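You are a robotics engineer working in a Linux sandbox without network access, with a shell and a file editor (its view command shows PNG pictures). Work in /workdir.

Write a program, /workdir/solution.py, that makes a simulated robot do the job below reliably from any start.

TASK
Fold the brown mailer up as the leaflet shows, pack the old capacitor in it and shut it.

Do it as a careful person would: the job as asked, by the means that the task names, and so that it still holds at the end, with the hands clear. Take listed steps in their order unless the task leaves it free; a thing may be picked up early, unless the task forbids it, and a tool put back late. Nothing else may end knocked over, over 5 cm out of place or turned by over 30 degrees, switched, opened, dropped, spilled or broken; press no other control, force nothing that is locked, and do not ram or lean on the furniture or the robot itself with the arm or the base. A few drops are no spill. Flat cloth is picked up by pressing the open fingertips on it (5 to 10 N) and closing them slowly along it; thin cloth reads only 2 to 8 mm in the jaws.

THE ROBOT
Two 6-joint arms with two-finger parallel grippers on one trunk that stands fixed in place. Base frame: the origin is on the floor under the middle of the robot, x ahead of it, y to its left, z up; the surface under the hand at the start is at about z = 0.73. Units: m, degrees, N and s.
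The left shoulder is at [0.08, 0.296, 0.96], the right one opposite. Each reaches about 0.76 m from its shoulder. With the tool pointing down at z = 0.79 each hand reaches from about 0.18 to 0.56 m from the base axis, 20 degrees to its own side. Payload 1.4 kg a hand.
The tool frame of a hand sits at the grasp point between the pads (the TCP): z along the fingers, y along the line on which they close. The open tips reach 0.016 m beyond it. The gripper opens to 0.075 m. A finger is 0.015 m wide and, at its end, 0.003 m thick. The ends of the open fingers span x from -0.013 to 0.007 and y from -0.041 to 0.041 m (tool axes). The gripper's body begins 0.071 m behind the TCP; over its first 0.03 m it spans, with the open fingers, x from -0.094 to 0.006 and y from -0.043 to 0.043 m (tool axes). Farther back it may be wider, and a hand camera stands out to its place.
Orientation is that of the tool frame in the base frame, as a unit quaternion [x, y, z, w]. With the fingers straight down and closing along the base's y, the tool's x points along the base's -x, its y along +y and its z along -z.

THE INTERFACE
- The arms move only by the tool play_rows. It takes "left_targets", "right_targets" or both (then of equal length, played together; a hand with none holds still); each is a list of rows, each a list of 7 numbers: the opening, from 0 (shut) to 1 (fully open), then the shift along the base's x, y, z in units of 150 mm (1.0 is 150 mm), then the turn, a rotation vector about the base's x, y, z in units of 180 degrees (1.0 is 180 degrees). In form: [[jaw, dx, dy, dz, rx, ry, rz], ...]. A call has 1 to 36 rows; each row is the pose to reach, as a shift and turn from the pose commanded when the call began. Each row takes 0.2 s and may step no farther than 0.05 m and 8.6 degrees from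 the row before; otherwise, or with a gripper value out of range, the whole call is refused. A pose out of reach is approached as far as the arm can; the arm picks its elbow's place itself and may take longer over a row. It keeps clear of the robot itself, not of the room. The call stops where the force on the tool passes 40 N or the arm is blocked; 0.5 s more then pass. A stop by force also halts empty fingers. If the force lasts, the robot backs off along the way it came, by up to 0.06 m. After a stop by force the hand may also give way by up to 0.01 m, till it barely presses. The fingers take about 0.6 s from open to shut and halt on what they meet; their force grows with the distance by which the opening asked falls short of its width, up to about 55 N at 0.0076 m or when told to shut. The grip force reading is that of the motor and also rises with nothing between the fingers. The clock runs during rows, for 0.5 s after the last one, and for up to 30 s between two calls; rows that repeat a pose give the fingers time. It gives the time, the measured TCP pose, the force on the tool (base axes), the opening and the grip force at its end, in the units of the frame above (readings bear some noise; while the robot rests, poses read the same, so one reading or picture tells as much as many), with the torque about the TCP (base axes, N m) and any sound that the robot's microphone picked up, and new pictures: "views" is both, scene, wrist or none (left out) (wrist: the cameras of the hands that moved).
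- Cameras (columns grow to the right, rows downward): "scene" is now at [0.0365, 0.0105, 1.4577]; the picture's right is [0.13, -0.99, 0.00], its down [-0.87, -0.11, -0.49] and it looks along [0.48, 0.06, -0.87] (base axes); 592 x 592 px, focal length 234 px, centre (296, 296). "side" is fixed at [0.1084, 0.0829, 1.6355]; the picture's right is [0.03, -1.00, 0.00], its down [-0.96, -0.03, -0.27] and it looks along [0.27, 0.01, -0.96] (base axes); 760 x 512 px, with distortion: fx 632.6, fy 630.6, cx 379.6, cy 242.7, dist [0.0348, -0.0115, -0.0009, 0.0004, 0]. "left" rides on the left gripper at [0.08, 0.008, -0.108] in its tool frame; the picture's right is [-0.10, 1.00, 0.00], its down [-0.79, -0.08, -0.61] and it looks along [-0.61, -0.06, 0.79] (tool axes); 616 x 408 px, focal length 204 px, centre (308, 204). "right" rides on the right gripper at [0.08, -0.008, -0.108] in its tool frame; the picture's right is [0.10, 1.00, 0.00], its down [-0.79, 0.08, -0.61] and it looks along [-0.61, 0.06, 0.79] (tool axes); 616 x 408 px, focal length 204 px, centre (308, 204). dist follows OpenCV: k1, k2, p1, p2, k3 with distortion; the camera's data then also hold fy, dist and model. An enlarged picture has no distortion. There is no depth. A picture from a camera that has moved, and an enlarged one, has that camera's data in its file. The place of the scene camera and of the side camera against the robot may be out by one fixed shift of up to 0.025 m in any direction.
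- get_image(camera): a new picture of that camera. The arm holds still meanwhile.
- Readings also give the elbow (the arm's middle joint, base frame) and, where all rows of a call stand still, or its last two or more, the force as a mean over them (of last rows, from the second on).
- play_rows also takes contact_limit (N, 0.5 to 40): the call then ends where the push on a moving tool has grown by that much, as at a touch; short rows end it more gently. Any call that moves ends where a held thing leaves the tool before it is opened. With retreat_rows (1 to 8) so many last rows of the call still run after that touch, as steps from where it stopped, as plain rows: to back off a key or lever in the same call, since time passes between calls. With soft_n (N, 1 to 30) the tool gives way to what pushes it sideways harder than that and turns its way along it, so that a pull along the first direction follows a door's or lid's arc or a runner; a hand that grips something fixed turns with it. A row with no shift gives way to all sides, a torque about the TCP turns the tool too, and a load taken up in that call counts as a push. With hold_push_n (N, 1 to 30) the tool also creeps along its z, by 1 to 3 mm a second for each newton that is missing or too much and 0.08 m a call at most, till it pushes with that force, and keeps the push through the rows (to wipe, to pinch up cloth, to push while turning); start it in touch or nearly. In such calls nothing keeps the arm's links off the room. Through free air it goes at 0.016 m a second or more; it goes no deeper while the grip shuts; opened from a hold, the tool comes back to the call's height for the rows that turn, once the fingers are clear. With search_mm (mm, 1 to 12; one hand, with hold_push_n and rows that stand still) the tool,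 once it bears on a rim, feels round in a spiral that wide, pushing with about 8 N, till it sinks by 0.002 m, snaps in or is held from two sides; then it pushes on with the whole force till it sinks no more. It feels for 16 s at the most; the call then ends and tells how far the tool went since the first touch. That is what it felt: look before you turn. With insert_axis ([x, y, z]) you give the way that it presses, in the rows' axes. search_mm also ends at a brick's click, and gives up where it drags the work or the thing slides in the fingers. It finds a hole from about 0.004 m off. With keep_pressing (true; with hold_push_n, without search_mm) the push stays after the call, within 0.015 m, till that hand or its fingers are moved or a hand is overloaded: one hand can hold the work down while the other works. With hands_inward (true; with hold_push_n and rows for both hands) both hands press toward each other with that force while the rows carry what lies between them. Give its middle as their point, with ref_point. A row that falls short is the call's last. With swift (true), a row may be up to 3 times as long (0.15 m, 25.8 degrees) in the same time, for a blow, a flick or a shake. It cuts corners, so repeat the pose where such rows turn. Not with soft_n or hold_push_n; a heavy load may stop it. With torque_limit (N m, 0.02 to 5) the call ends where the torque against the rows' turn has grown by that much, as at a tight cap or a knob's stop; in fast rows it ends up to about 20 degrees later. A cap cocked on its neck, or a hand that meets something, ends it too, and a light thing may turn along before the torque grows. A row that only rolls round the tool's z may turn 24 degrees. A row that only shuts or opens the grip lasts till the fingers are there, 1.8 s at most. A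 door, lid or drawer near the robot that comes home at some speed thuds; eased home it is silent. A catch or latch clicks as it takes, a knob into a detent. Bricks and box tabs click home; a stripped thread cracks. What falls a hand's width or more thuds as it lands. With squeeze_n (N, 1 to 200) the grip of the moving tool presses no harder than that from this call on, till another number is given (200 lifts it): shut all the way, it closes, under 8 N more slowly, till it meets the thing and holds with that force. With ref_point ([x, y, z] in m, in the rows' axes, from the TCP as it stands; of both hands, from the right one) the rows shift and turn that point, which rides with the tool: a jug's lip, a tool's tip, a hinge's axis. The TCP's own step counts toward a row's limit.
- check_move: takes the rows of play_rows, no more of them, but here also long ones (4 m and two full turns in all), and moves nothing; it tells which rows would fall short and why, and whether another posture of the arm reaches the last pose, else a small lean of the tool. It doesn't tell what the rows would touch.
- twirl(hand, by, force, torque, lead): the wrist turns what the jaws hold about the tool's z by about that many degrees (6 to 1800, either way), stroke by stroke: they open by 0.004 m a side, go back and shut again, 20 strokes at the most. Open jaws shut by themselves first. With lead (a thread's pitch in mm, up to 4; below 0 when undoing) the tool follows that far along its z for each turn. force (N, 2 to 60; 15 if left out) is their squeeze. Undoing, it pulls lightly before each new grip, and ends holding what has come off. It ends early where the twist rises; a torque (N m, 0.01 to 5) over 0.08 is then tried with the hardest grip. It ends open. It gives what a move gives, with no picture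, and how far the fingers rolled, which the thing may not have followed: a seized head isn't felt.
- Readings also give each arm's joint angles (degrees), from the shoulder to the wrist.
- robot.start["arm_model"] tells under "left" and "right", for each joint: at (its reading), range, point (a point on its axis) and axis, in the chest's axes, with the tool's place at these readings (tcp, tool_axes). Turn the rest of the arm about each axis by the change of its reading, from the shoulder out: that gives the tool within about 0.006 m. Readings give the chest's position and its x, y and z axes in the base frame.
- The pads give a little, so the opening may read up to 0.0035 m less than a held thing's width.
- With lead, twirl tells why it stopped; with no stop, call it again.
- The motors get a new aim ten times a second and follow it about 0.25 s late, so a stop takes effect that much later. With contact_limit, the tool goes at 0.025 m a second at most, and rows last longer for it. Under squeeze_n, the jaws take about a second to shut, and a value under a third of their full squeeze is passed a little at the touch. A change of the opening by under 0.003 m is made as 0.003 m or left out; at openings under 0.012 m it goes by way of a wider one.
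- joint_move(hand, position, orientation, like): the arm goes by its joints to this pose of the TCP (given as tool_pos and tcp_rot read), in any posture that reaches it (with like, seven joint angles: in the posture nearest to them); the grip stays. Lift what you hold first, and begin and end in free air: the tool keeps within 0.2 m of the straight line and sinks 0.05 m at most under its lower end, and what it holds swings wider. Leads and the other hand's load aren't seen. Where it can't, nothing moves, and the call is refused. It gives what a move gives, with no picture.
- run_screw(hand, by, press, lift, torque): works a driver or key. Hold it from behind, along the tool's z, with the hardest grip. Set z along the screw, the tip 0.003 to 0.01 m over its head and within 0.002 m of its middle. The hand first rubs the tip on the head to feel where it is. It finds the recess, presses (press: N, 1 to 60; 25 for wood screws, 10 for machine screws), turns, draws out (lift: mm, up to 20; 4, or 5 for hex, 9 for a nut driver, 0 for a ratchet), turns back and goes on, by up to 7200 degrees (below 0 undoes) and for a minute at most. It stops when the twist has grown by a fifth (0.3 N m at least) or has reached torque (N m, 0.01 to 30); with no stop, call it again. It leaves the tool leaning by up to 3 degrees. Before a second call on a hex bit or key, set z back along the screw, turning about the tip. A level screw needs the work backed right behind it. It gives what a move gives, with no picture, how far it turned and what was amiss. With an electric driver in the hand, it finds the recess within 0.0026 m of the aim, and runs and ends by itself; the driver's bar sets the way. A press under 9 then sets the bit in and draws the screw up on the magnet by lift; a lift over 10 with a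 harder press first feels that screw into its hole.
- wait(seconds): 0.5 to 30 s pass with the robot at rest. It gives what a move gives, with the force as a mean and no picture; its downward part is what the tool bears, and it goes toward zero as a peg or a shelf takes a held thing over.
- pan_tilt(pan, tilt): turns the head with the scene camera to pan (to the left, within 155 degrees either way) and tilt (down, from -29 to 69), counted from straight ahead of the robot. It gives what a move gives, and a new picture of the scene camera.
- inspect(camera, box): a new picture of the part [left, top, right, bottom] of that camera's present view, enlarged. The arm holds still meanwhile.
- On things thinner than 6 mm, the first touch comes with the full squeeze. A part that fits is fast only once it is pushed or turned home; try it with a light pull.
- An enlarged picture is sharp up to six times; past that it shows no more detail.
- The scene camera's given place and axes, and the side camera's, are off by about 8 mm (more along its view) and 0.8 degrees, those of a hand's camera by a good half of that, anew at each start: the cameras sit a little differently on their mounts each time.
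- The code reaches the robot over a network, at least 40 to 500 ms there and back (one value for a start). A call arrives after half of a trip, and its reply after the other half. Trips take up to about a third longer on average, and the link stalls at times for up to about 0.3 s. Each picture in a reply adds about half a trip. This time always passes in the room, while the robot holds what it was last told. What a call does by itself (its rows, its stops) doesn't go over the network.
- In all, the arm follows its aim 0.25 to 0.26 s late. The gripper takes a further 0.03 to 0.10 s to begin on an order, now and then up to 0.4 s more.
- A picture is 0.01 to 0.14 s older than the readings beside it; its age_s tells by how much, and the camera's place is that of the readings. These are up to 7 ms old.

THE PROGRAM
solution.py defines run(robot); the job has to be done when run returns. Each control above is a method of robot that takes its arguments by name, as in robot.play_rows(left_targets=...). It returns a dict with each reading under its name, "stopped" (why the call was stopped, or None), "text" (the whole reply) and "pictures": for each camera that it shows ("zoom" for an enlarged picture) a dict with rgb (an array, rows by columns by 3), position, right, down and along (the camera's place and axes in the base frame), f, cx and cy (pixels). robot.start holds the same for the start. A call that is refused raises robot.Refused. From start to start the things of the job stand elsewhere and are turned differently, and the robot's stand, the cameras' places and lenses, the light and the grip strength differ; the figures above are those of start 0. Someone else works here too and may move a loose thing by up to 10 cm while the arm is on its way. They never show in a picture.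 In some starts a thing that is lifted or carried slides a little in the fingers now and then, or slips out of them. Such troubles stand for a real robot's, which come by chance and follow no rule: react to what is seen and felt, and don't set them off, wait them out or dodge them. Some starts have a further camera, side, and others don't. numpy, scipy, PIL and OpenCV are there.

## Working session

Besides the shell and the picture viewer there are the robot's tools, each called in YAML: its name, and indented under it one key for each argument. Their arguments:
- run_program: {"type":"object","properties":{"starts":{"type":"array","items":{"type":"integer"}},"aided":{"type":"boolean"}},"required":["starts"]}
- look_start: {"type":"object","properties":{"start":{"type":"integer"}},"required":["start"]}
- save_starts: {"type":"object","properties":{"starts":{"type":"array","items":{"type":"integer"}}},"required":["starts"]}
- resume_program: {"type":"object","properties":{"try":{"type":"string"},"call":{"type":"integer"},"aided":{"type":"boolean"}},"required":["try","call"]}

Start 0 reads:
time_s: 0.0
left_tool_pos: [0.3174, 0.2375, 1.0215]
left_tcp_rot: [0.001, 1.0, 0.004, 0.004]
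left_wrist_force: [0.3, 0.0, 0.2]
left_ft_torque: [-0.02, -0.03, -0.03]
left_opening: 0.0751
left_grasp_force: 0.2
left_joint angles: [11.9, 8.1, 0.0, 86.3, 85.3, 90.5, 11.9]
left_elbow: [0.116, 0.2881, 1.221]
right_tool_pos: [0.3276, -0.0705, 0.9432]
right_tcp_rot: [-0.002, 1.0, 0.0, 0.005]
right_wrist_force: [-0.6, -0.4, 0.6]
right_ft_torque: [-0.01, 0.0, 0.0]
right_opening: 0.0751
right_grasp_force: 0.1
right_joint angles: [36.6, 25.5, 0.0, 81.6, 72.5, 90.4, 36.3]
right_elbow: [0.1672, -0.221, 1.1979]
chest position: [0.0002, -0.0001, 0.9601]
chest axes: [[1.0, -0.0004, 0.0], [0.0004, 1.0, 0.0], [0.0, 0.0, 1.0]]
head pan, tilt: [7.3, 60.7]
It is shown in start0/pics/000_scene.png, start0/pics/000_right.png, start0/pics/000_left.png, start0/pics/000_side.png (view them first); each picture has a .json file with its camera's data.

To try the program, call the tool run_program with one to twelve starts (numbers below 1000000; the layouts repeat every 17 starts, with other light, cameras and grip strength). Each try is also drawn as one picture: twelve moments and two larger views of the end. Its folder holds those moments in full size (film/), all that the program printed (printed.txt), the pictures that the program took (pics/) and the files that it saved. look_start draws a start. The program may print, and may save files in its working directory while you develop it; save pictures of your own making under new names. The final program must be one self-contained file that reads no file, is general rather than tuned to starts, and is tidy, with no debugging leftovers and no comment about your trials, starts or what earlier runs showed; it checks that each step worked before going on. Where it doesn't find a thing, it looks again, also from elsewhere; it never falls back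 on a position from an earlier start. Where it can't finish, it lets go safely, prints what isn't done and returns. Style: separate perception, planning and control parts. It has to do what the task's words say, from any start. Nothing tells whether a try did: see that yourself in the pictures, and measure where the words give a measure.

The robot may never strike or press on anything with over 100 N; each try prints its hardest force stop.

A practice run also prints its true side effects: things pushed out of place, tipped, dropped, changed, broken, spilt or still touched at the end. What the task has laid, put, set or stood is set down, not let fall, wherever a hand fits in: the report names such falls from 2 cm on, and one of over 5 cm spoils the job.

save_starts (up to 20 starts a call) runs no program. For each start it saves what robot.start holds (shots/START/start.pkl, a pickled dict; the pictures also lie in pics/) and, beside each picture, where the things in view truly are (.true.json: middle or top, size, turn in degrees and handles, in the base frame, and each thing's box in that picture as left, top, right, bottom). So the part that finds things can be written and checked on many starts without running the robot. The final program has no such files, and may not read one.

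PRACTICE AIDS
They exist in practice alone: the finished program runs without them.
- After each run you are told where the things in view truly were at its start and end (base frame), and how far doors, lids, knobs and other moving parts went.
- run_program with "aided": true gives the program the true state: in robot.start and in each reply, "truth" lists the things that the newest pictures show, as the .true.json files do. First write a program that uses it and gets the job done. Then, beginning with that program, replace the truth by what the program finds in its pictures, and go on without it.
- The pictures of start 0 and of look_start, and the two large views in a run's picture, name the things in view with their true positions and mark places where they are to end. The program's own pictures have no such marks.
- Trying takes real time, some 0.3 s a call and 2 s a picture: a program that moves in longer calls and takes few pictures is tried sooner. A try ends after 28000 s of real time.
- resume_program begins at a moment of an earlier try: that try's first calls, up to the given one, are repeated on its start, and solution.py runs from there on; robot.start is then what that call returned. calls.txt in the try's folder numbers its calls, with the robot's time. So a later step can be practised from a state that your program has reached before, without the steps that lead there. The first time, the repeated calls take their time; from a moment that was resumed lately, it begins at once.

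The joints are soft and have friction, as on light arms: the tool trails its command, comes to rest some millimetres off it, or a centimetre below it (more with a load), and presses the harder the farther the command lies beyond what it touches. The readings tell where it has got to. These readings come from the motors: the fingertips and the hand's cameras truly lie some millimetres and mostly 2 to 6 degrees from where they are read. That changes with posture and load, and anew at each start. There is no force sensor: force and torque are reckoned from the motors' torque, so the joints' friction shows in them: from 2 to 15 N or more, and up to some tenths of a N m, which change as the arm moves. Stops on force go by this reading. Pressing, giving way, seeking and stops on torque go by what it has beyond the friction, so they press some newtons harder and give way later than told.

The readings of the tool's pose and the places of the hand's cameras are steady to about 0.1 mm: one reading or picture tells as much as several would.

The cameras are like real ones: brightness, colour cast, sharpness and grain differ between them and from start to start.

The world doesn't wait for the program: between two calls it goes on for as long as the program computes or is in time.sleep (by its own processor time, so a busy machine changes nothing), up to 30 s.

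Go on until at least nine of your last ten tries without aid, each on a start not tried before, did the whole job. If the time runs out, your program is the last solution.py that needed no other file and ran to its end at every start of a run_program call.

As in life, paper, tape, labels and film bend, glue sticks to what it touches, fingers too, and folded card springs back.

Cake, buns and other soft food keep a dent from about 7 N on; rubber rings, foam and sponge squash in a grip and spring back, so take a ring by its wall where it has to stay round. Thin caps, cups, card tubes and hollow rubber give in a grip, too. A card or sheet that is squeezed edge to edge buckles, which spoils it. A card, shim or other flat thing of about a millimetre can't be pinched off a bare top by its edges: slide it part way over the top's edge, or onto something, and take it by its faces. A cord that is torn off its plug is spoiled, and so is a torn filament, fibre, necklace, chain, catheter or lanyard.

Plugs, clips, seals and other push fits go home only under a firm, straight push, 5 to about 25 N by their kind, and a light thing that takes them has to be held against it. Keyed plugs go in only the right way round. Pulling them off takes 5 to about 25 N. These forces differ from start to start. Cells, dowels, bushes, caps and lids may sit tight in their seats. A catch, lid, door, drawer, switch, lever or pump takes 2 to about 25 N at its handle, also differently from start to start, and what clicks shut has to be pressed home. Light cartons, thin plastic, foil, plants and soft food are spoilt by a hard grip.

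```bash
cd /workdir; ls -laR . | head -50; cat start0/pics/*.json
```

```text
.:
total 16
drwxr-xr-x  4 agent agent 4096 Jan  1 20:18 .
drwxr-xr-x 22 root  root  4096 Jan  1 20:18 ..
drwxr-xr-x  2 agent agent 4096 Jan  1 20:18 pics
drwxr-xr-x  3 agent agent 4096 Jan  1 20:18 start0

./pics:
total 8
drwxr-xr-x 2 agent agent 4096 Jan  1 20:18 .
drwxr-xr-x 4 agent agent 4096 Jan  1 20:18 ..

./start0:
total 12
drwxr-xr-x 3 agent agent 4096 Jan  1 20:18 .
drwxr-xr-x 4 agent agent 4096 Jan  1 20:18 ..
drwxr-xr-x 2 agent agent 4096 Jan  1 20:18 pics

./start0/pics:
total 1600
drwxr-xr-x 2 agent agent   4096 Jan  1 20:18 .
drwxr-xr-x 3 agent agent   4096 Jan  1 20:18 ..
-rw-r--r-- 1 agent agent    196 Jan  1  1970 000_left.json
-rw-r--r-- 1 agent agent 327439 Jan  1  1970 000_left.png
-rw-r--r-- 1 agent agent    196 Jan  1  1970 000_right.json
-rw-r--r-- 1 agent agent 373898 Jan  1  1970 000_right.png
-rw-r--r-- 1 agent agent    196 Jan  1  1970 000_scene.json
-rw-r--r-- 1 agent agent 408760 Jan  1  1970 000_scene.png
-rw-r--r-- 1 agent agent    277 Jan  1  1970 000_side.json
-rw-r--r-- 1 agent agent 498103 Jan  1  1970 000_side.png
{"position": [0.2361, 0.2457, 1.1293], "right": [0.1, 0.9949, 0.0074], "down": [0.7824, -0.0833, 0.6172], "along": [0.6147, -0.0559, -0.7868], "f": 204.5, "cx": 308.0, "cy": 204.0, "age_s": 0.113}{"position": [0.2473, -0.0791, 1.0498], "right": [-0.0998, 0.995, -0.0018], "down": [0.78, 0.0794, 0.6208], "along": [0.6178, 0.0605, -0.784], "f": 204.5, "cx": 308.0, "cy": 204.0, "age_s": 0.114}{"position": [0.0365, 0.0105, 1.4577], "right": [0.1272, -0.9919, 0.0], "down": [-0.8652, -0.1109, -0.489], "along": [0.485, 0.0622, -0.8723], "f": 234.0, "cx": 296.0, "cy": 296.0, "age_s": 0.099}{"position": [0.1084, 0.0829, 1.6355], "right": [0.0326, -0.9995, 0.0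], "down": [-0.9633, -0.0314, -0.2665], "along": [0.2664, 0.0087, -0.9638], "f": 632.6, "cx": 379.6, "cy": 242.7, "fy": 630.6, "dist": [0.0348, -0.0115, -0.0009, 0.0004, 0], "model": "radial", "age_s": 0.124}
```

View /workdir/start0/pics/000_scene.png

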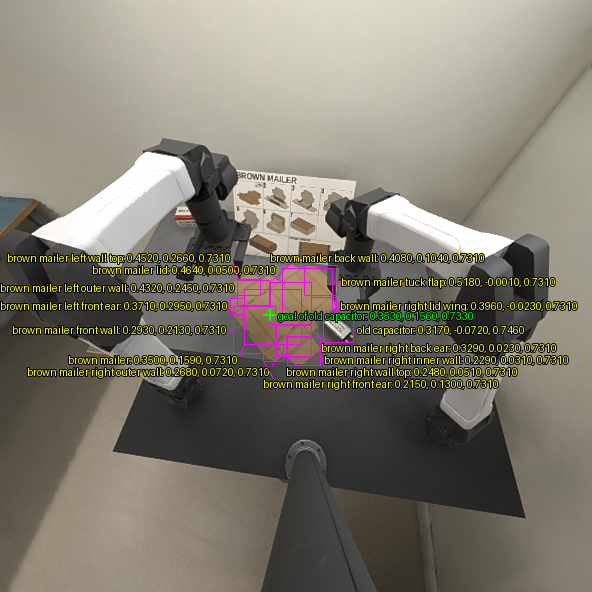

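View /workdir/start0/pics/000_side.png

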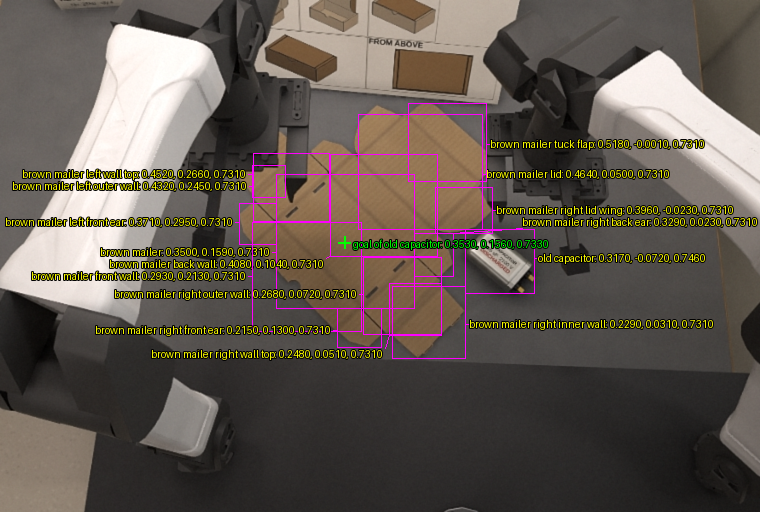

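View /workdir/start0/pics/000_right.png

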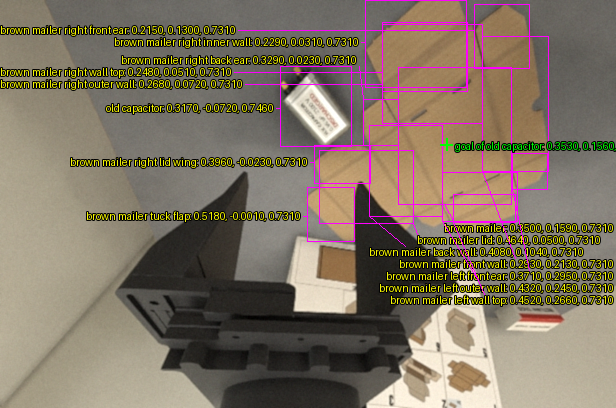

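View /workdir/start0/pics/000_left.png

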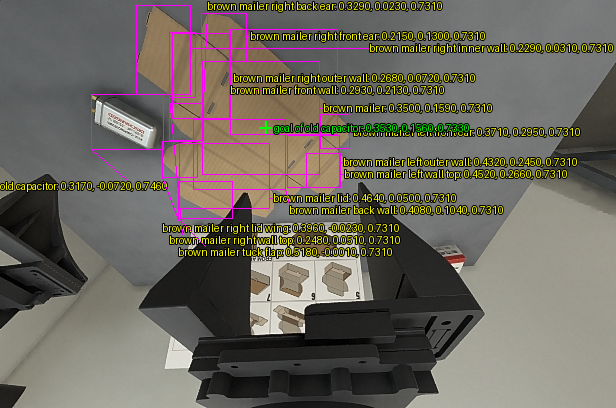

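save_starts:
  starts: [0,1,2,3,4,5,6,7,8,9,10,11,12,13,14,15,16]

```text
shots/0: start.pkl, pics/000_scene.true.json, pics/000_right.true.json, pics/000_left.true.json, pics/000_side.true.json
shots/1: start.pkl, pics/000_scene.true.json, pics/000_right.true.json, pics/000_left.true.json, pics/000_side.true.json
shots/2: start.pkl, pics/000_scene.true.json, pics/000_right.true.json, pics/000_left.true.json, pics/000_side.true.json
shots/3: start.pkl, pics/000_scene.true.json, pics/000_right.true.json, pics/000_left.true.json, pics/000_side.true.json
shots/4: start.pkl, pics/000_scene.true.json, pics/000_right.true.json, pics/000_left.true.json, pics/000_side.true.json
shots/5: start.pkl, pics/000_scene.true.json, pics/000_right.true.json, pics/000_left.true.json, pics/000_side.true.json
shots/6: start.pkl, pics/000_scene.true.json, pics/000_right.true.json, pics/000_left.true.json, pics/000_side.true.json
shots/7: start.pkl, pics/000_scene.true.json, pics/000_right.true.json, pics/000_left.true.json, pics/000_side.true.json
shots/8: start.pkl, pics/000_scene.true.json, pics/000_right.true.json, pics/000_left.true.json, pics/000_side.true.json
shots/9: start.pkl, pics/000_scene.true.json, pics/000_right.true.json, pics/000_left.true.json, pics/000_side.true.json
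shots/10: start.pkl, pics/000_scene.true.json, pics/000_right.true.json, pics/000_left.true.json, pics/000_side.true.json
shots/11: start.pkl, pics/000_scene.true.json, pics/000_right.true.json, pics/000_left.true.json, pics/000_side.true.json
shots/12: start.pkl, pics/000_scene.true.json, pics/000_right.true.json, pics/000_left.true.json, pics/000_side.true.json
shots/13: start.pkl, pics/000_scene.true.json, pics/000_right.true.json, pics/000_left.true.json, pics/000_side.true.json
shots/14: start.pkl, pics/000_scene.true.json, pics/000_right.true.json, pics/000_left.true.json, pics/000_side.true.json
shots/15: start.pkl, pics/000_scene.true.json, pics/000_right.true.json, pics/000_left.true.json, pics/000_side.true.json
shots/16: start.pkl, pics/000_scene.true.json, pics/000_right.true.json, pics/000_left.true.json, pics/000_side.true.json
```

```bash
cd /workdir; nproc; free -g; python3 -V; pip list 2>/dev/null | head -50
```

```text
2
               total        used        free      shared  buff/cache   available
Mem:               3           0           3           0           0           3
Swap:              0           0           0
Python 3.13.15
```

```bash
cd /workdir; ls shots/0 shots/0/pics; cat shots/0/pics/000_side.true.json; python3 -c "
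import pickle,numpy as np,scipy,cv2,PIL
print(np.__version__,scipy.__version__,cv2.__version__,PIL.__version__)
s=pickle.load(open('shots/0/start.pkl','rb'))
for k,v in s.items():
    if k=='pictures':
        for c,p in v.items(): print(c,{a:(b if a!='rgb' else b.shape) for a,b in p.items()})
    else: print(k,':',v)
"; python3 -c "import matplotlib; print(matplotlib.__version__)"; python3 -c "import mujoco"; which gcc g++ cc
```

```text
shots/0:
pics
start.pkl

shots/0/pics:
000_left.json
000_left.png
000_left.true.json
000_right.json
000_right.png
000_right.true.json
000_scene.json
000_scene.png
000_scene.true.json
000_side.json
000_side.png
000_side.true.json
{"time_s": 0.0, "things": [{"name": "brown mailer", "centre": [0.35, 0.159, 0.731], "size": [0.186, 0.108, 0.003], "yaw": -133.0, "tilt": 0, "foot_top_z": [0.73, 0.733], "box": [276, 174, 414, 308]}, {"name": "old capacitor", "centre": [0.317, -0.072, 0.746], "size": [0.101, 0.052, 0.032], "yaw": -130.0, "tilt": 0, "foot_top_z": [0.73, 0.762], "box": [465, 229, 534, 293]}, {"name": "brown mailer inside", "top": [0.353, 0.156, 0.733], "size": [0.142, 0.081], "yaw": -133.0}, {"name": "brown mailer right lid wing", "centre": [0.396, -0.023, 0.731], "handles": [[0.394, -0.043, 0.731]], "moves": "turns", "axis": [-0.73, 0.69, 0.0], "pivot": [0.407, -0.008, 0.731], "now": 0.0, "shut_open": [90.0, 0.0], "box": [435, 187, 492, 233]}, {"name": "brown mailer right back ear", "centre": [0.329, 0.023, 0.731], "handles": [[0.313, 0.012, 0.731]], "moves": "turns", "axis": [-0.73, 0.69, 0.0], "pivot": [0.346, 0.038, 0.731], "now": 0.0, "shut_open": [90.0, 0.0], "box": [414, 233, 453, 276]}, {"name": "brown mailer right inner wall", "centre": [0.229, 0.031, 0.731], "handles": [[0.217, 0.018, 0.731]], "moves": "turns", "axis":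 [-0.73, 0.69, 0.0], "pivot": [0.246, 0.049, 0.731], "now": 0.0, "shut_open": [90.0, 0.0], "box": [392, 286, 465, 358]}, {"name": "brown mailer right wall top", "centre": [0.248, 0.051, 0.731], "moves": "turns", "axis": [-0.73, 0.69, 0.0], "pivot": [0.251, 0.054, 0.731], "now": 0.0, "shut_open": [90.0, 0.0], "box": [389, 283, 441, 335]}, {"name": "brown mailer right outer wall", "centre": [0.268, 0.072, 0.731], "moves": "turns", "axis": [-0.73, 0.69, 0.0], "pivot": [0.286, 0.091, 0.731], "now": -0.0, "shut_open": [90.0, 0.0], "box": [363, 257, 441, 334]}, {"name": "brown mailer lid", "centre": [0.464, 0.05, 0.731], "moves": "turns", "axis": [-0.69, -0.73, 0.0], "pivot": [0.426, 0.086, 0.731], "now": -0.0, "shut_open": [90.0, 0.0], "box": [358, 114, 482, 229]}, {"name": "brown mailer back wall", "centre": [0.408, 0.104, 0.731], "moves": "turns", "axis": [-0.69, -0.73, 0.0], "pivot": [0.389, 0.122, 0.731], "now": -0.0, "shut_open": [90.0, 0.0], "box": [330, 154, 437, 256]}, {"name": "brown mailer tuck flap", "centre": [0.518, -0.001, 0.731], "handles": [[0.528, -0.01, 0.731]], "moves": "turns", "axis": [-0.69, -0.73, 0.0], "pivot": [0.502, 0.014, 0.731], "now": -0.0, "shut_open": [90.0, 0.0], "box": [408, 103, 486, 181]}, {"name": "brown mailer front wall", "centre": [0.293, 0.213, 0.731], "moves": "turns", "axis": [0.69, 0.73, 0.0], "pivot": [0.311, 0.196, 0.731], "now": 0.0, "shut_open": [90.0, 0.0], "box": [252, 222, 361, 331]}, {"name": "brown mailer left front ear", "centre": [0.371, 0.295, 0.731], "handles": [[0.387, 0.306, 0.731]], "moves": "turns", "axis": [0.73, -0.69, 0.0], "pivot": [0.354, 0.279, 0.731], "now": -0.0, "shut_open": [90.0, 0.0], "box": [239, 203, 276, 244]}, {"name": "brown mailer left outer wall", "centre": [0.432, 0.245, 0.731], "moves": "turns",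 "axis": [0.73, -0.69, 0.0], "pivot": [0.414, 0.226, 0.731], "now": -0.0, "shut_open": [90.0, 0.0], "box": [253, 153, 329, 221]}, {"name": "brown mailer right front ear", "centre": [0.215, 0.13, 0.731], "handles": [[0.205, 0.114, 0.731]], "moves": "turns", "axis": [-0.73, 0.69, 0.0], "pivot": [0.23, 0.149, 0.731], "now": -0.0, "shut_open": [90.0, 0.0], "box": [337, 308, 381, 347]}, {"name": "brown mailer left wall top", "centre": [0.452, 0.266, 0.731], "moves": "turns", "axis": [0.73, -0.69, 0.0], "pivot": [0.449, 0.263, 0.731], "now": 0.0, "shut_open": [90.0, 0.0], "box": [252, 165, 285, 197]}]}2.3.5 1.16.1 4.12.0 12.3.0
stopped : None
text : time_s: 0.0
left_tool_pos: [0.3174, 0.2375, 1.0215]
left_tcp_rot: [0.001, 1.0, 0.004, 0.004]
left_wrist_force: [0.3, 0.0, 0.2]
left_ft_torque: [-0.02, -0.03, -0.03]
left_opening: 0.0751
left_grasp_force: 0.2
left_joint angles: [11.9, 8.1, 0.0, 86.3, 85.3, 90.5, 11.9]
left_elbow: [0.116, 0.2881, 1.221]
right_tool_pos: [0.3276, -0.0705, 0.9432]
right_tcp_rot: [-0.002, 1.0, 0.0, 0.005]
right_wrist_force: [-0.6, -0.4, 0.6]
right_ft_torque: [-0.01, 0.0, 0.0]
right_opening: 0.0751
right_grasp_force: 0.1
right_joint angles: [36.6, 25.5, 0.0, 81.6, 72.5, 90.4, 36.3]
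right_elbow: [0.1672, -0.221, 1.1979]
chest position: [0.0002, -0.0001, 0.9601]
chest axes: [[1.0, -0.0004, 0.0], [0.0004, 1.0, 0.0], [0.0, 0.0, 1.0]]
head pan, tilt: [7.3, 60.7]
time_s : 0.0
left_tool_pos : [0.3174, 0.2375, 1.0215]
left_tcp_rot : [0.001, 1.0, 0.004, 0.004]
left_wrist_force : [0.3, 0.0, 0.2]
left_ft_torque : [-0.02, -0.03, -0.03]
left_opening : 0.0751
left_grasp_force : 0.2
left_joint angles : [11.9, 8.1, 0.0, 86.3, 85.3, 90.5, 11.9]
left_elbow : [0.116, 0.2881, 1.221]
right_tool_pos : [0.3276, -0.0705, 0.9432]
right_tcp_rot : [-0.002, 1.0, 0.0, 0.005]
right_wrist_force : [-0.6, -0.4, 0.6]
right_ft_torque : [-0.01, 0.0, 0.0]
right_opening : 0.0751
right_grasp_force : 0.1
right_joint angles : [36.6, 25.5, 0.0, 81.6, 72.5, 90.4, 36.3]
right_elbow : [0.1672, -0.221, 1.1979]
chest position : [0.0002, -0.0001, 0.9601]
chest axes : [[1.0, -0.0004, 0.0], [0.0004, 1.0, 0.0], [0.0, 0.0, 1.0]]
head pan, tilt : [7.3, 60.7]
scene {'position': array([0.0365, 0.0105, 1.4577]), 'right': array([ 0.1272, -0.9919,  0.    ]), 'down': array([-0.8652, -0.1109, -0.489 ]), 'along': array([ 0.485 ,  0.0622, -0.8723]), 'f': 234.0, 'cx': 296.0, 'cy': 296.0, 'age_s': 0.099, 'rgb': (592, 592, 3)}
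right {'position': array([ 0.2473, -0.0791,  1.0498]), 'right': array([-0.0998,  0.995 , -0.0018]), 'down': array([0.78  , 0.0794, 0.6208]), 'along': array([ 0.6178,  0.0605, -0.784 ]), 'f': 204.5, 'cx': 308.0, 'cy': 204.0, 'age_s': 0.114, 'rgb': (408, 616, 3)}
left {'position': array([0.2361, 0.2457, 1.1293]), 'right': array([0.1   , 0.9949, 0.0074]), 'down': array([ 0.7824, -0.0833,  0.6172]), 'along': array([ 0.6147, -0.0559, -0.7868]), 'f': 204.5, 'cx': 308.0, 'cy': 204.0, 'age_s': 0.113, 'rgb': (408, 616, 3)}
side {'position': array([0.1084, 0.0829, 1.6355]), 'right': array([ 0.0326, -0.9995,  0.    ]), 'down': array([-0.9633, -0.0314, -0.2665]), 'along': array([ 0.2664,  0.0087, -0.9638]), 'f': 632.6, 'cx': 379.6, 'cy': 242.7, 'fy': 630.6, 'dist': array([ 0.0348, -0.0115, -0.0009,  0.0004,  0.    ]), 'model': 'radial', 'age_s': 0.124, 'rgb': (512, 760, 3)}
arm_model : {'left': {'at': [11.94, 8.14, 0.0, 86.28, 85.28, 90.47, 11.86], 'range': [[-148.0, 173.0], [-88.0, 118.0], [0.0, 0.0], [2.0, 175.0], [-88.0, 88.0], [2.0, 178.0], [-118.0, 118.0]], 'point': [[0.06, 0.3, -0.0409], [0.0796, 0.2958, 0.0], [0.0796, 0.2958, 0.0], [0.1161, 0.2881, 0.2613], [0.3597, 0.2366, 0.3023], [0.3987, 0.2284, 0.2285], [0.3603, 0.2368, 0.193]], 'axis': [[0.0, 0.0, -1.0], [0.2068, 0.9784, 0.0], [0.0, 0.0, 0.0], [0.2068, 0.9784, 0.0], [0.2068, 0.9784, 0.0], [0.9784, -0.2068, 0.0052], [-0.0068, -0.007, 1.0]], 'slides': [False, False, False, False, False, False, False], 'tcp': [0.3172, 0.2378, 0.0617], 'tool_axes': [[-1.0, 0.0014, -0.0068], [0.0013, 1.0, 0.007], [0.0068, 0.007, -1.0]]}, 'right': {'at': [36.57, 25.46, 0.0, 81.62, 72.46, 90.38, 36.34], 'range': [[-148.0, 173.0], [-88.0, 118.0], [0.0, 0.0], [2.0, 175.0], [-88.0, 88.0], [2.0, 178.0], [-118.0, 118.0]], 'point': [[0.06, -0.3, -0.0409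], [0.076, -0.2881, 0.0], [0.076, -0.2881, 0.0], [0.1672, -0.2205, 0.2384], [0.3694, -0.0704, 0.2238], [0.4017, -0.0466, 0.1501], [0.3703, -0.0701, 0.1145]], 'axis': [[0.0, 0.0, 1.0], [-0.5958, 0.8031, 0.0], [0.0, 0.0, 0.0], [-0.5958, 0.8031, 0.0], [-0.5958, 0.8031, 0.0], [-0.8031, -0.5958, -0.0082], [0.0105, -0.0004, -0.9999]], 'slides': [False, False, False, False, False, False, False], 'tcp': [0.3277, -0.0703, -0.017], 'tool_axes': [[-0.9999, -0.004, -0.0105], [-0.004, 1.0, -0.0005], [0.0105, -0.0004, -0.9999]]}}Traceback (most recent call last):
  File "<string>", line 1, in <module>
    import matplotlib; print(matplotlib.__version__)
    ^^^^^^^^^^^^^^^^^
ModuleNotFoundError: No module named 'matplotlib'
which: no gcc in (/usr/local/sbin:/usr/local/bin:/usr/sbin:/usr/bin:/sbin:/bin)
which: no g++ in (/usr/local/sbin:/usr/local/bin:/usr/sbin:/usr/bin:/sbin:/bin)
which: no cc in (/usr/local/sbin:/usr/local/bin:/usr/sbin:/usr/bin:/sbin:/bin)
```

View /workdir/shots/0/pics/000_side.png

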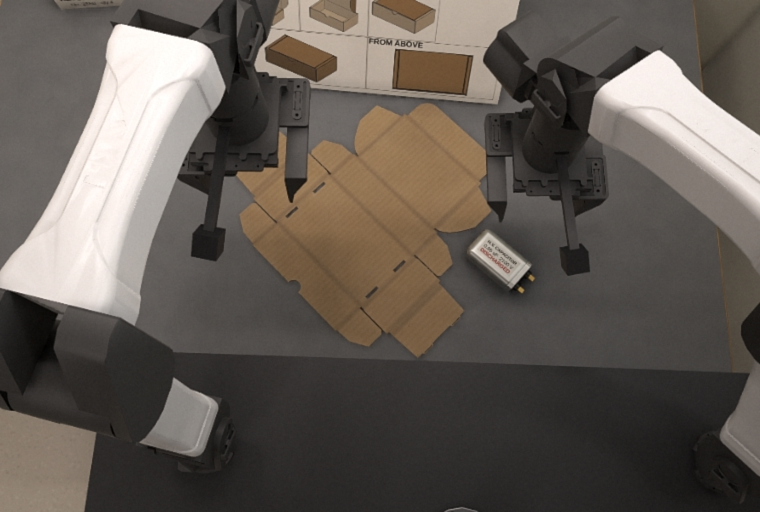

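```bash
cd /workdir; mkdir -p tmp; cat > tmp/mont.py <<'E'
import sys,cv2,numpy as np
def mont(files,out,cols=3,scale=1.0,labels=None):
    ims=[]
    for i,f in enumerate(files):
        im=cv2.imread(f) if isinstance(f,str) else f
        im=cv2.resize(im,None,fx=scale,fy=scale,interpolation=cv2.INTER_AREA if scale<1 else cv2.INTER_CUBIC)
        lab=labels[i] if labels else (f.split('/')[-1] if isinstance(f,str) else str(i))
        cv2.putText(im,lab,(4,16),cv2.FONT_HERSHEY_SIMPLEX,0.5,(0,255,255),1)
        ims.append(im)
    h=max(i.shape[0] for i in ims);w=max(i.shape[1] for i in ims)
    rows=(len(ims)+cols-1)//cols
    M=np.zeros((h*rows,w*cols,3),np.uint8)
    for k,im in enumerate(ims):
        r,c=divmod(k,cols);M[r*h:r*h+im.shape[0],c*w:c*w+im.shape[1]]=im
    cv2.imwrite(out,M)
if __name__=='__main__':
    mont(sys.argv[4:],sys.argv[1],int(sys.argv[2]),float(sys.argv[3]))
E
python3 -c "
import sys;sys.path.insert(0,'tmp')
from mont import mont
mont([f'shots/{i}/pics/000_side.png' for i in range(9)],'tmp/a.png',3,0.7,[str(i) for i in range(9)])
mont([f'shots/{i}/pics/000_side.png' for i in range(9,17)],'tmp/b.png',3,0.7,[str(i) for i in range(9,17)])
import json,pickle
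for i in range(17):
    T={}
    for c in ['scene','side','left','right']:
        for t in json.load(open(f'shots/{i}/pics/000_{c}.true.json'))['things']: T[t['name']]=t
    s=pickle.load(open(f'shots/{i}/start.pkl','rb'))
    print(i,s['left_tool_pos'],s['right_tool_pos'],s['chest position'],s['head pan, tilt'],s['pictures']['scene']['position'],s['pictures']['scene']['f'],s['pictures']['left']['f'])
    for n,t in T.items():
        if 'moves' not in t: print('    ',n,t.get('centre',t.get('top')),t['size'],t['yaw'])
"
```

```text
0 [0.3174, 0.2375, 1.0215] [0.3276, -0.0705, 0.9432] [0.0002, -0.0001, 0.9601] [7.3, 60.7] [0.0365 0.0105 1.4577] 234.0 204.5
     brown mailer [0.35, 0.159, 0.731] [0.186, 0.108, 0.003] -133.0
     old capacitor [0.317, -0.072, 0.746] [0.101, 0.052, 0.032] -130.0
     brown mailer inside [0.353, 0.156, 0.733] [0.142, 0.081] -133.0
1 [0.3348, 0.3484, 0.9418] [0.3882, -0.4214, 0.9395] [0.0001, -0.0001, 0.9601] [8.6, 49.1] [0.0539 0.015  1.4765] 288.5 204.5
     brown mailer [0.527, 0.273, 0.731] [0.186, 0.108, 0.003] 144.0
     old capacitor [0.43, -0.101, 0.746] [0.101, 0.052, 0.032] -170.0
     brown mailer inside [0.525, 0.27, 0.733] [0.142, 0.081] 144.0
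2 [0.3361, 0.2107, 0.973] [0.3765, -0.4534, 0.9439] [-0.0001, -0.0001, 0.9599] [13.2, 68.8] [0.0209 0.0158 1.4471] 221.6 204.5
     brown mailer [0.372, 0.198, 0.731] [0.186, 0.108, 0.003] 178.0
     old capacitor [0.529, -0.173, 0.746] [0.101, 0.052, 0.032] -155.0
     brown mailer inside [0.372, 0.194, 0.733] [0.142, 0.081] 178.0
3 [0.3227, 0.3298, 0.9748] [0.2716, 0.0192, 0.9435] [0.0, 0.0001, 0.96] [12.0, 63.0] [0.0315 0.0165 1.4545] 239.4 204.5
     brown mailer [0.392, 0.292, 0.731] [0.186, 0.108, 0.003] -158.0
     old capacitor [0.355, -0.083, 0.746] [0.101, 0.052, 0.032] 35.0
     brown mailer inside [0.393, 0.288, 0.733] [0.142, 0.081] -158.0
4 [0.2529, 0.3005, 0.9669] [0.4041, -0.3695, 0.9375] [-0.0001, -0.0001, 0.96] [27.0, 61.4] [0.027  0.0372 1.4568] 281.1 204.5
     brown mailer [0.404, 0.347, 0.731] [0.186, 0.108, 0.003] -131.0
     old capacitor [0.528, 0.028, 0.746] [0.101, 0.052, 0.032] -68.0
     brown mailer inside [0.407, 0.344, 0.733] [0.142, 0.081] -131.0
5 [0.3325, 0.3014, 0.9427] [0.3942, -0.4112, 0.9372] [-0.0, 0.0, 0.9599] [18.0, 66.1] [0.024  0.0228 1.4504] 296.4 204.5
     brown mailer [0.504, 0.256, 0.731] [0.186, 0.108, 0.003] -103.0
     old capacitor [0.443, 0.006, 0.746] [0.101, 0.052, 0.032] -22.0
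     brown mailer inside [0.508, 0.255, 0.733] [0.142, 0.081] -103.0
6 [0.3857, 0.2156, 0.9417] [0.3654, -0.4706, 0.942] [0.0, -0.0001, 0.9601] [4.0, 54.3] [0.0473 0.0064 1.4676] 241.1 204.5
     brown mailer [0.433, 0.17, 0.731] [0.186, 0.108, 0.003] -62.0
     old capacitor [0.556, -0.156, 0.746] [0.101, 0.052, 0.032] -155.0
     brown mailer inside [0.437, 0.172, 0.733] [0.142, 0.081] -62.0
7 [0.2905, 0.2698, 1.0213] [0.3883, -0.4219, 0.9414] [-0.0001, -0.0, 0.9599] [16.6, 63.8] [0.0286 0.0221 1.4534] 227.3 204.5
     brown mailer [0.364, 0.199, 0.731] [0.186, 0.108, 0.003] -79.0
     old capacitor [0.351, -0.083, 0.746] [0.101, 0.052, 0.032] -156.0
     brown mailer inside [0.367, 0.2, 0.733] [0.142, 0.081] -79.0
8 [0.294, 0.1617, 0.9928] [0.358, -0.1673, 0.9431] [-0.0, 0.0, 0.96] [-5.5, 61.0] [ 0.0364 -0.008   1.4574] 254.5 204.5
     brown mailer [0.457, 0.095, 0.731] [0.186, 0.108, 0.003] -52.0
     old capacitor [0.424, -0.223, 0.746] [0.101, 0.052, 0.032] -31.0
     brown mailer inside [0.46, 0.097, 0.733] [0.142, 0.081] -52.0
9 [0.3303, 0.2182, 0.9424] [0.2725, -0.4453, 0.9394] [0.0001, 0.0002, 0.96] [13.5, 51.3] [0.0493 0.0229 1.4728] 233.6 204.5
     brown mailer [0.425, 0.099, 0.731] [0.186, 0.108, 0.003] -16.0
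     old capacitor [0.396, -0.156, 0.746] [0.101, 0.052, 0.032] 105.0
     brown mailer inside [0.426, 0.103, 0.733] [0.142, 0.081] -16.0
10 [0.3205, 0.2295, 0.9811] [0.2865, -0.422, 0.9383] [-0.0, -0.0001, 0.9598] [5.6, 63.5] [0.032  0.0077 1.4539] 259.7 204.5
     brown mailer [0.465, 0.164, 0.731] [0.186, 0.108, 0.003] -117.0
     old capacitor [0.478, -0.145, 0.746] [0.101, 0.052, 0.032] -58.0
     brown mailer inside [0.468, 0.162, 0.733] [0.142, 0.081] -117.0
11 [0.3453, 0.4979, 0.9436] [0.2819, -0.1792, 1.0185] [-0.0, 0.0, 0.9598] [-5.2, 68.8] [ 0.0225 -0.0062  1.4471] 284.8 204.5
     brown mailer [0.443, 0.049, 0.731] [0.186, 0.108, 0.003] -59.0
     old capacitor [0.435, -0.309, 0.746] [0.101, 0.052, 0.032] 135.0
     brown mailer inside [0.447, 0.051, 0.733] [0.142, 0.081] -59.0
12 [0.3267, 0.0658, 0.9446] [0.3065, -0.2471, 1.0016] [0.0, 0.0001, 0.9598] [-20.4, 60.3] [ 0.0325 -0.0292  1.4584] 265.9 204.5
     brown mailer [0.408, -0.046, 0.731] [0.186, 0.108, 0.003] -96.0
     old capacitor [0.505, -0.298, 0.746] [0.101, 0.052, 0.032] -76.0
     brown mailer inside [0.412, -0.046, 0.733] [0.142, 0.081] -96.0
13 [0.3289, 0.2649, 0.9682] [0.3845, -0.4305, 0.9423] [0.0, -0.0001, 0.9601] [17.2, 58.2] [0.0375 0.0258 1.4615] 294.3 204.5
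     brown mailer [0.447, 0.237, 0.731] [0.186, 0.108, 0.003] -133.0
     old capacitor [0.562, -0.075, 0.746] [0.101, 0.052, 0.032] 139.0
     brown mailer inside [0.45, 0.234, 0.733] [0.142, 0.081] -133.0
14 [0.3254, 0.2712, 1.0213] [0.2713, -0.0384, 0.9415] [-0.0002, -0.0002, 0.96] [3.2, 66.9] [0.0261 0.0041 1.4494] 302.1 204.5
     brown mailer [0.375, 0.158, 0.731] [0.186, 0.108, 0.003] -68.0
     old capacitor [0.271, -0.112, 0.746] [0.101, 0.052, 0.032] -177.0
     brown mailer inside [0.379, 0.16, 0.733] [0.142, 0.081] -68.0
15 [0.3399, 0.2044, 0.9425] [0.3178, -0.1015, 0.9427] [0.0001, -0.0, 0.96] [-2.9, 64.3] [ 0.0308 -0.0039  1.4528] 278.1 204.5
     brown mailer [0.375, 0.099, 0.731] [0.186, 0.108, 0.003] -66.0
     old capacitor [0.405, -0.228, 0.746] [0.101, 0.052, 0.032] -160.0
     brown mailer inside [0.379, 0.101, 0.733] [0.142, 0.081] -66.0
16 [0.3544, 0.1756, 0.9433] [0.3553, -0.1706, 0.9427] [-0.0, -0.0002, 0.9597] [-3.3, 59.1] [ 0.0398 -0.0049  1.4603] 225.6 204.5
     brown mailer [0.494, 0.059, 0.731] [0.186, 0.108, 0.003] 62.0
     old capacitor [0.427, -0.217, 0.746] [0.101, 0.052, 0.032] 66.0
     brown mailer inside [0.491, 0.061, 0.733] [0.142, 0.081] 62.0
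```

View /workdir/tmp/a.png

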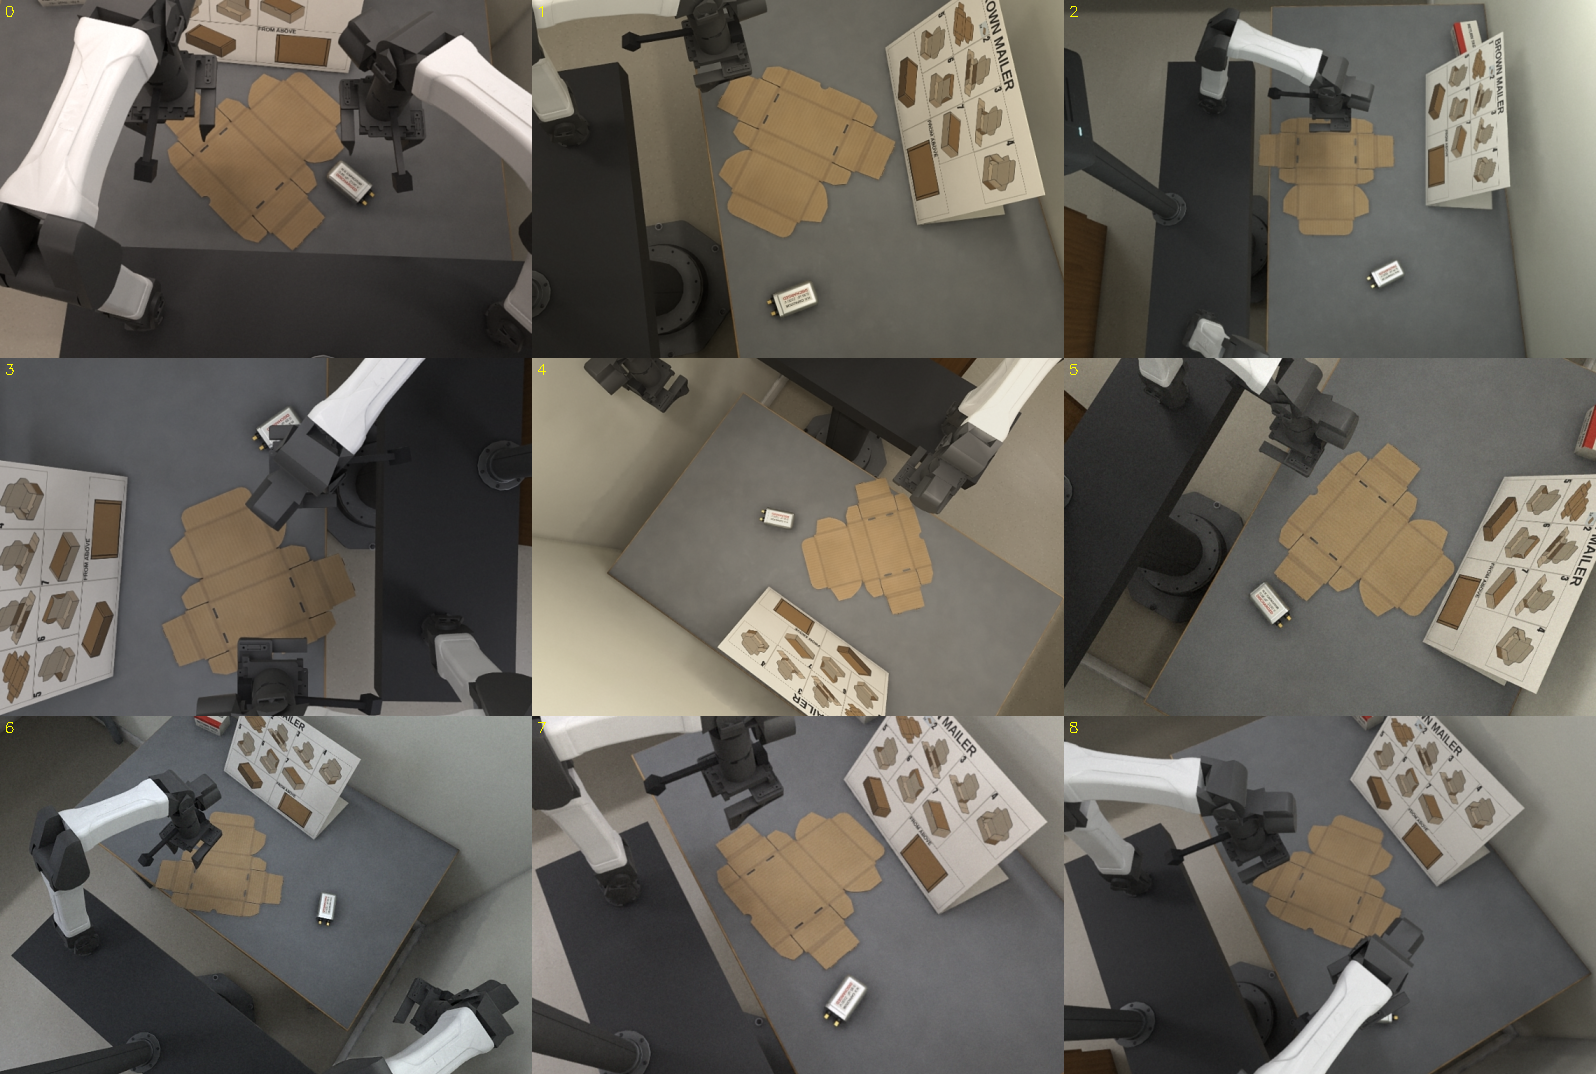

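View /workdir/tmp/b.png

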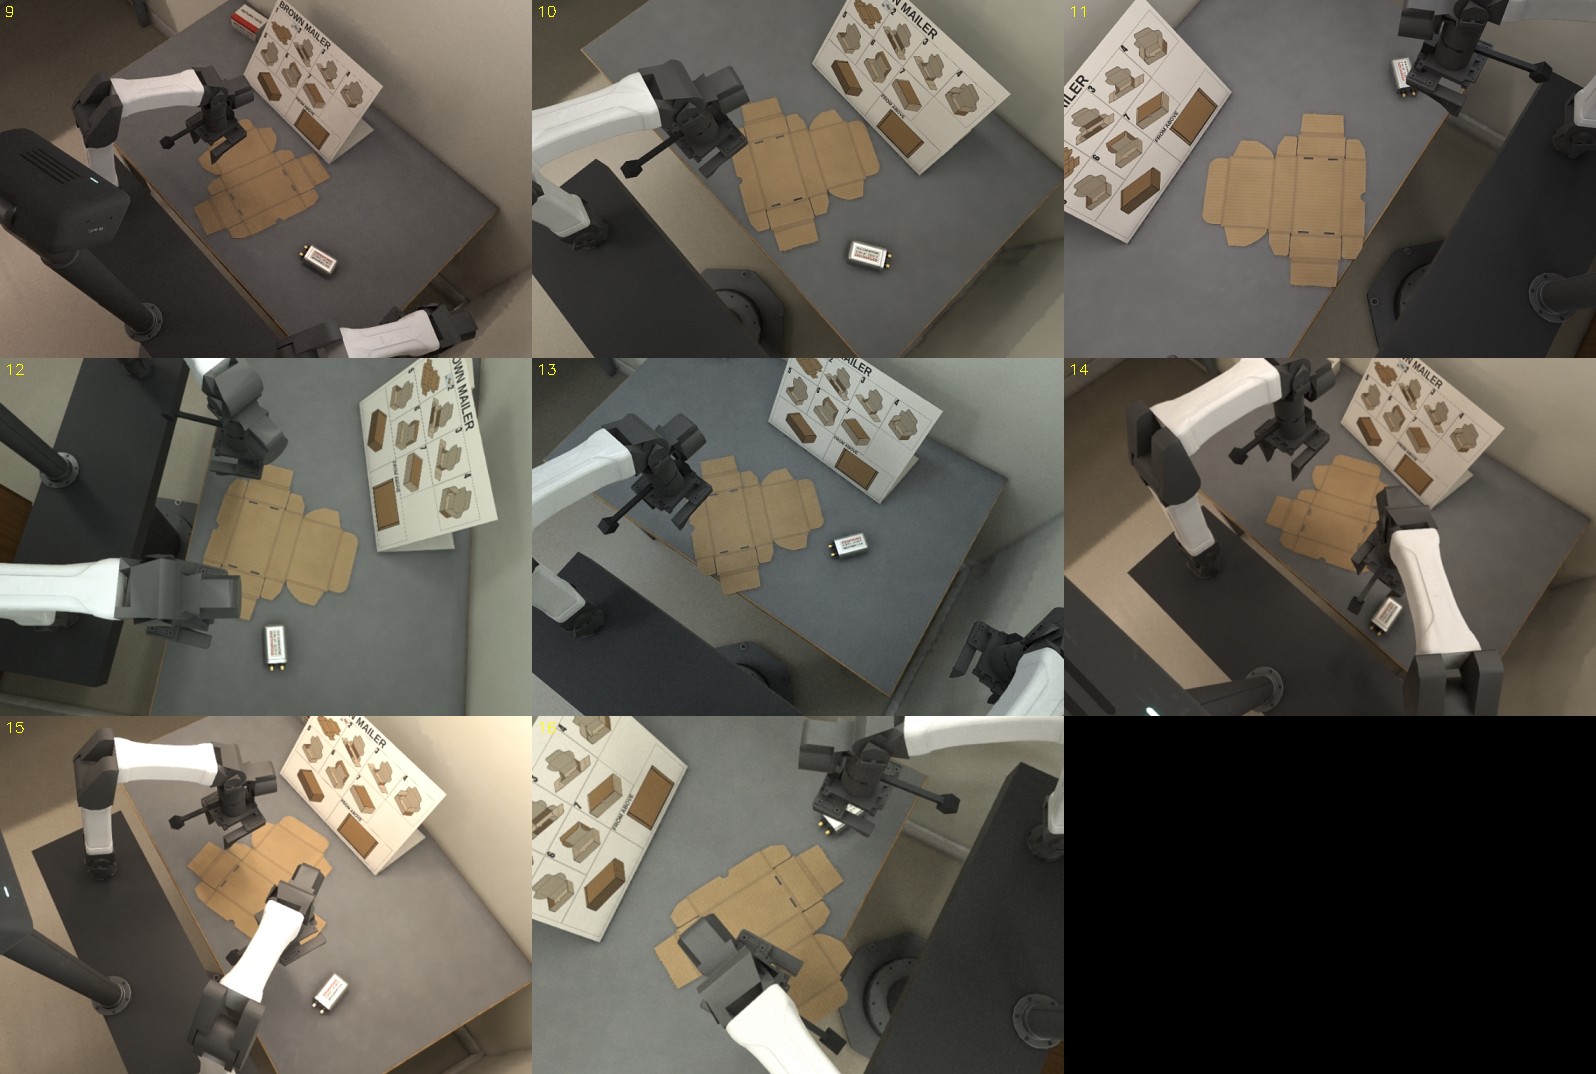

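```bash
cd /workdir; cat > solution.py <<'E'
import numpy as np
def run(robot):
    print([k for k in robot.start])
    import json
    print(json.dumps(robot.start.get('truth'),default=str))
    r=robot.inspect(camera='side',box=[490,0,760,330])
    print(r['text'])
    r=robot.inspect(camera='side',box=[260,80,530,350])
    r=robot.pan_tilt(pan=5,tilt=40)
    print(r['text'])
    r=robot.inspect(camera='scene',box=[196,196,396,396])
    print({k:v for k,v in r['pictures']['zoom'].items() if k!='rgb'}, r['pictures']['zoom']['rgb'].shape)
    print(json.dumps(r.get('truth'),default=str))
E
```

```text
(no output)
```

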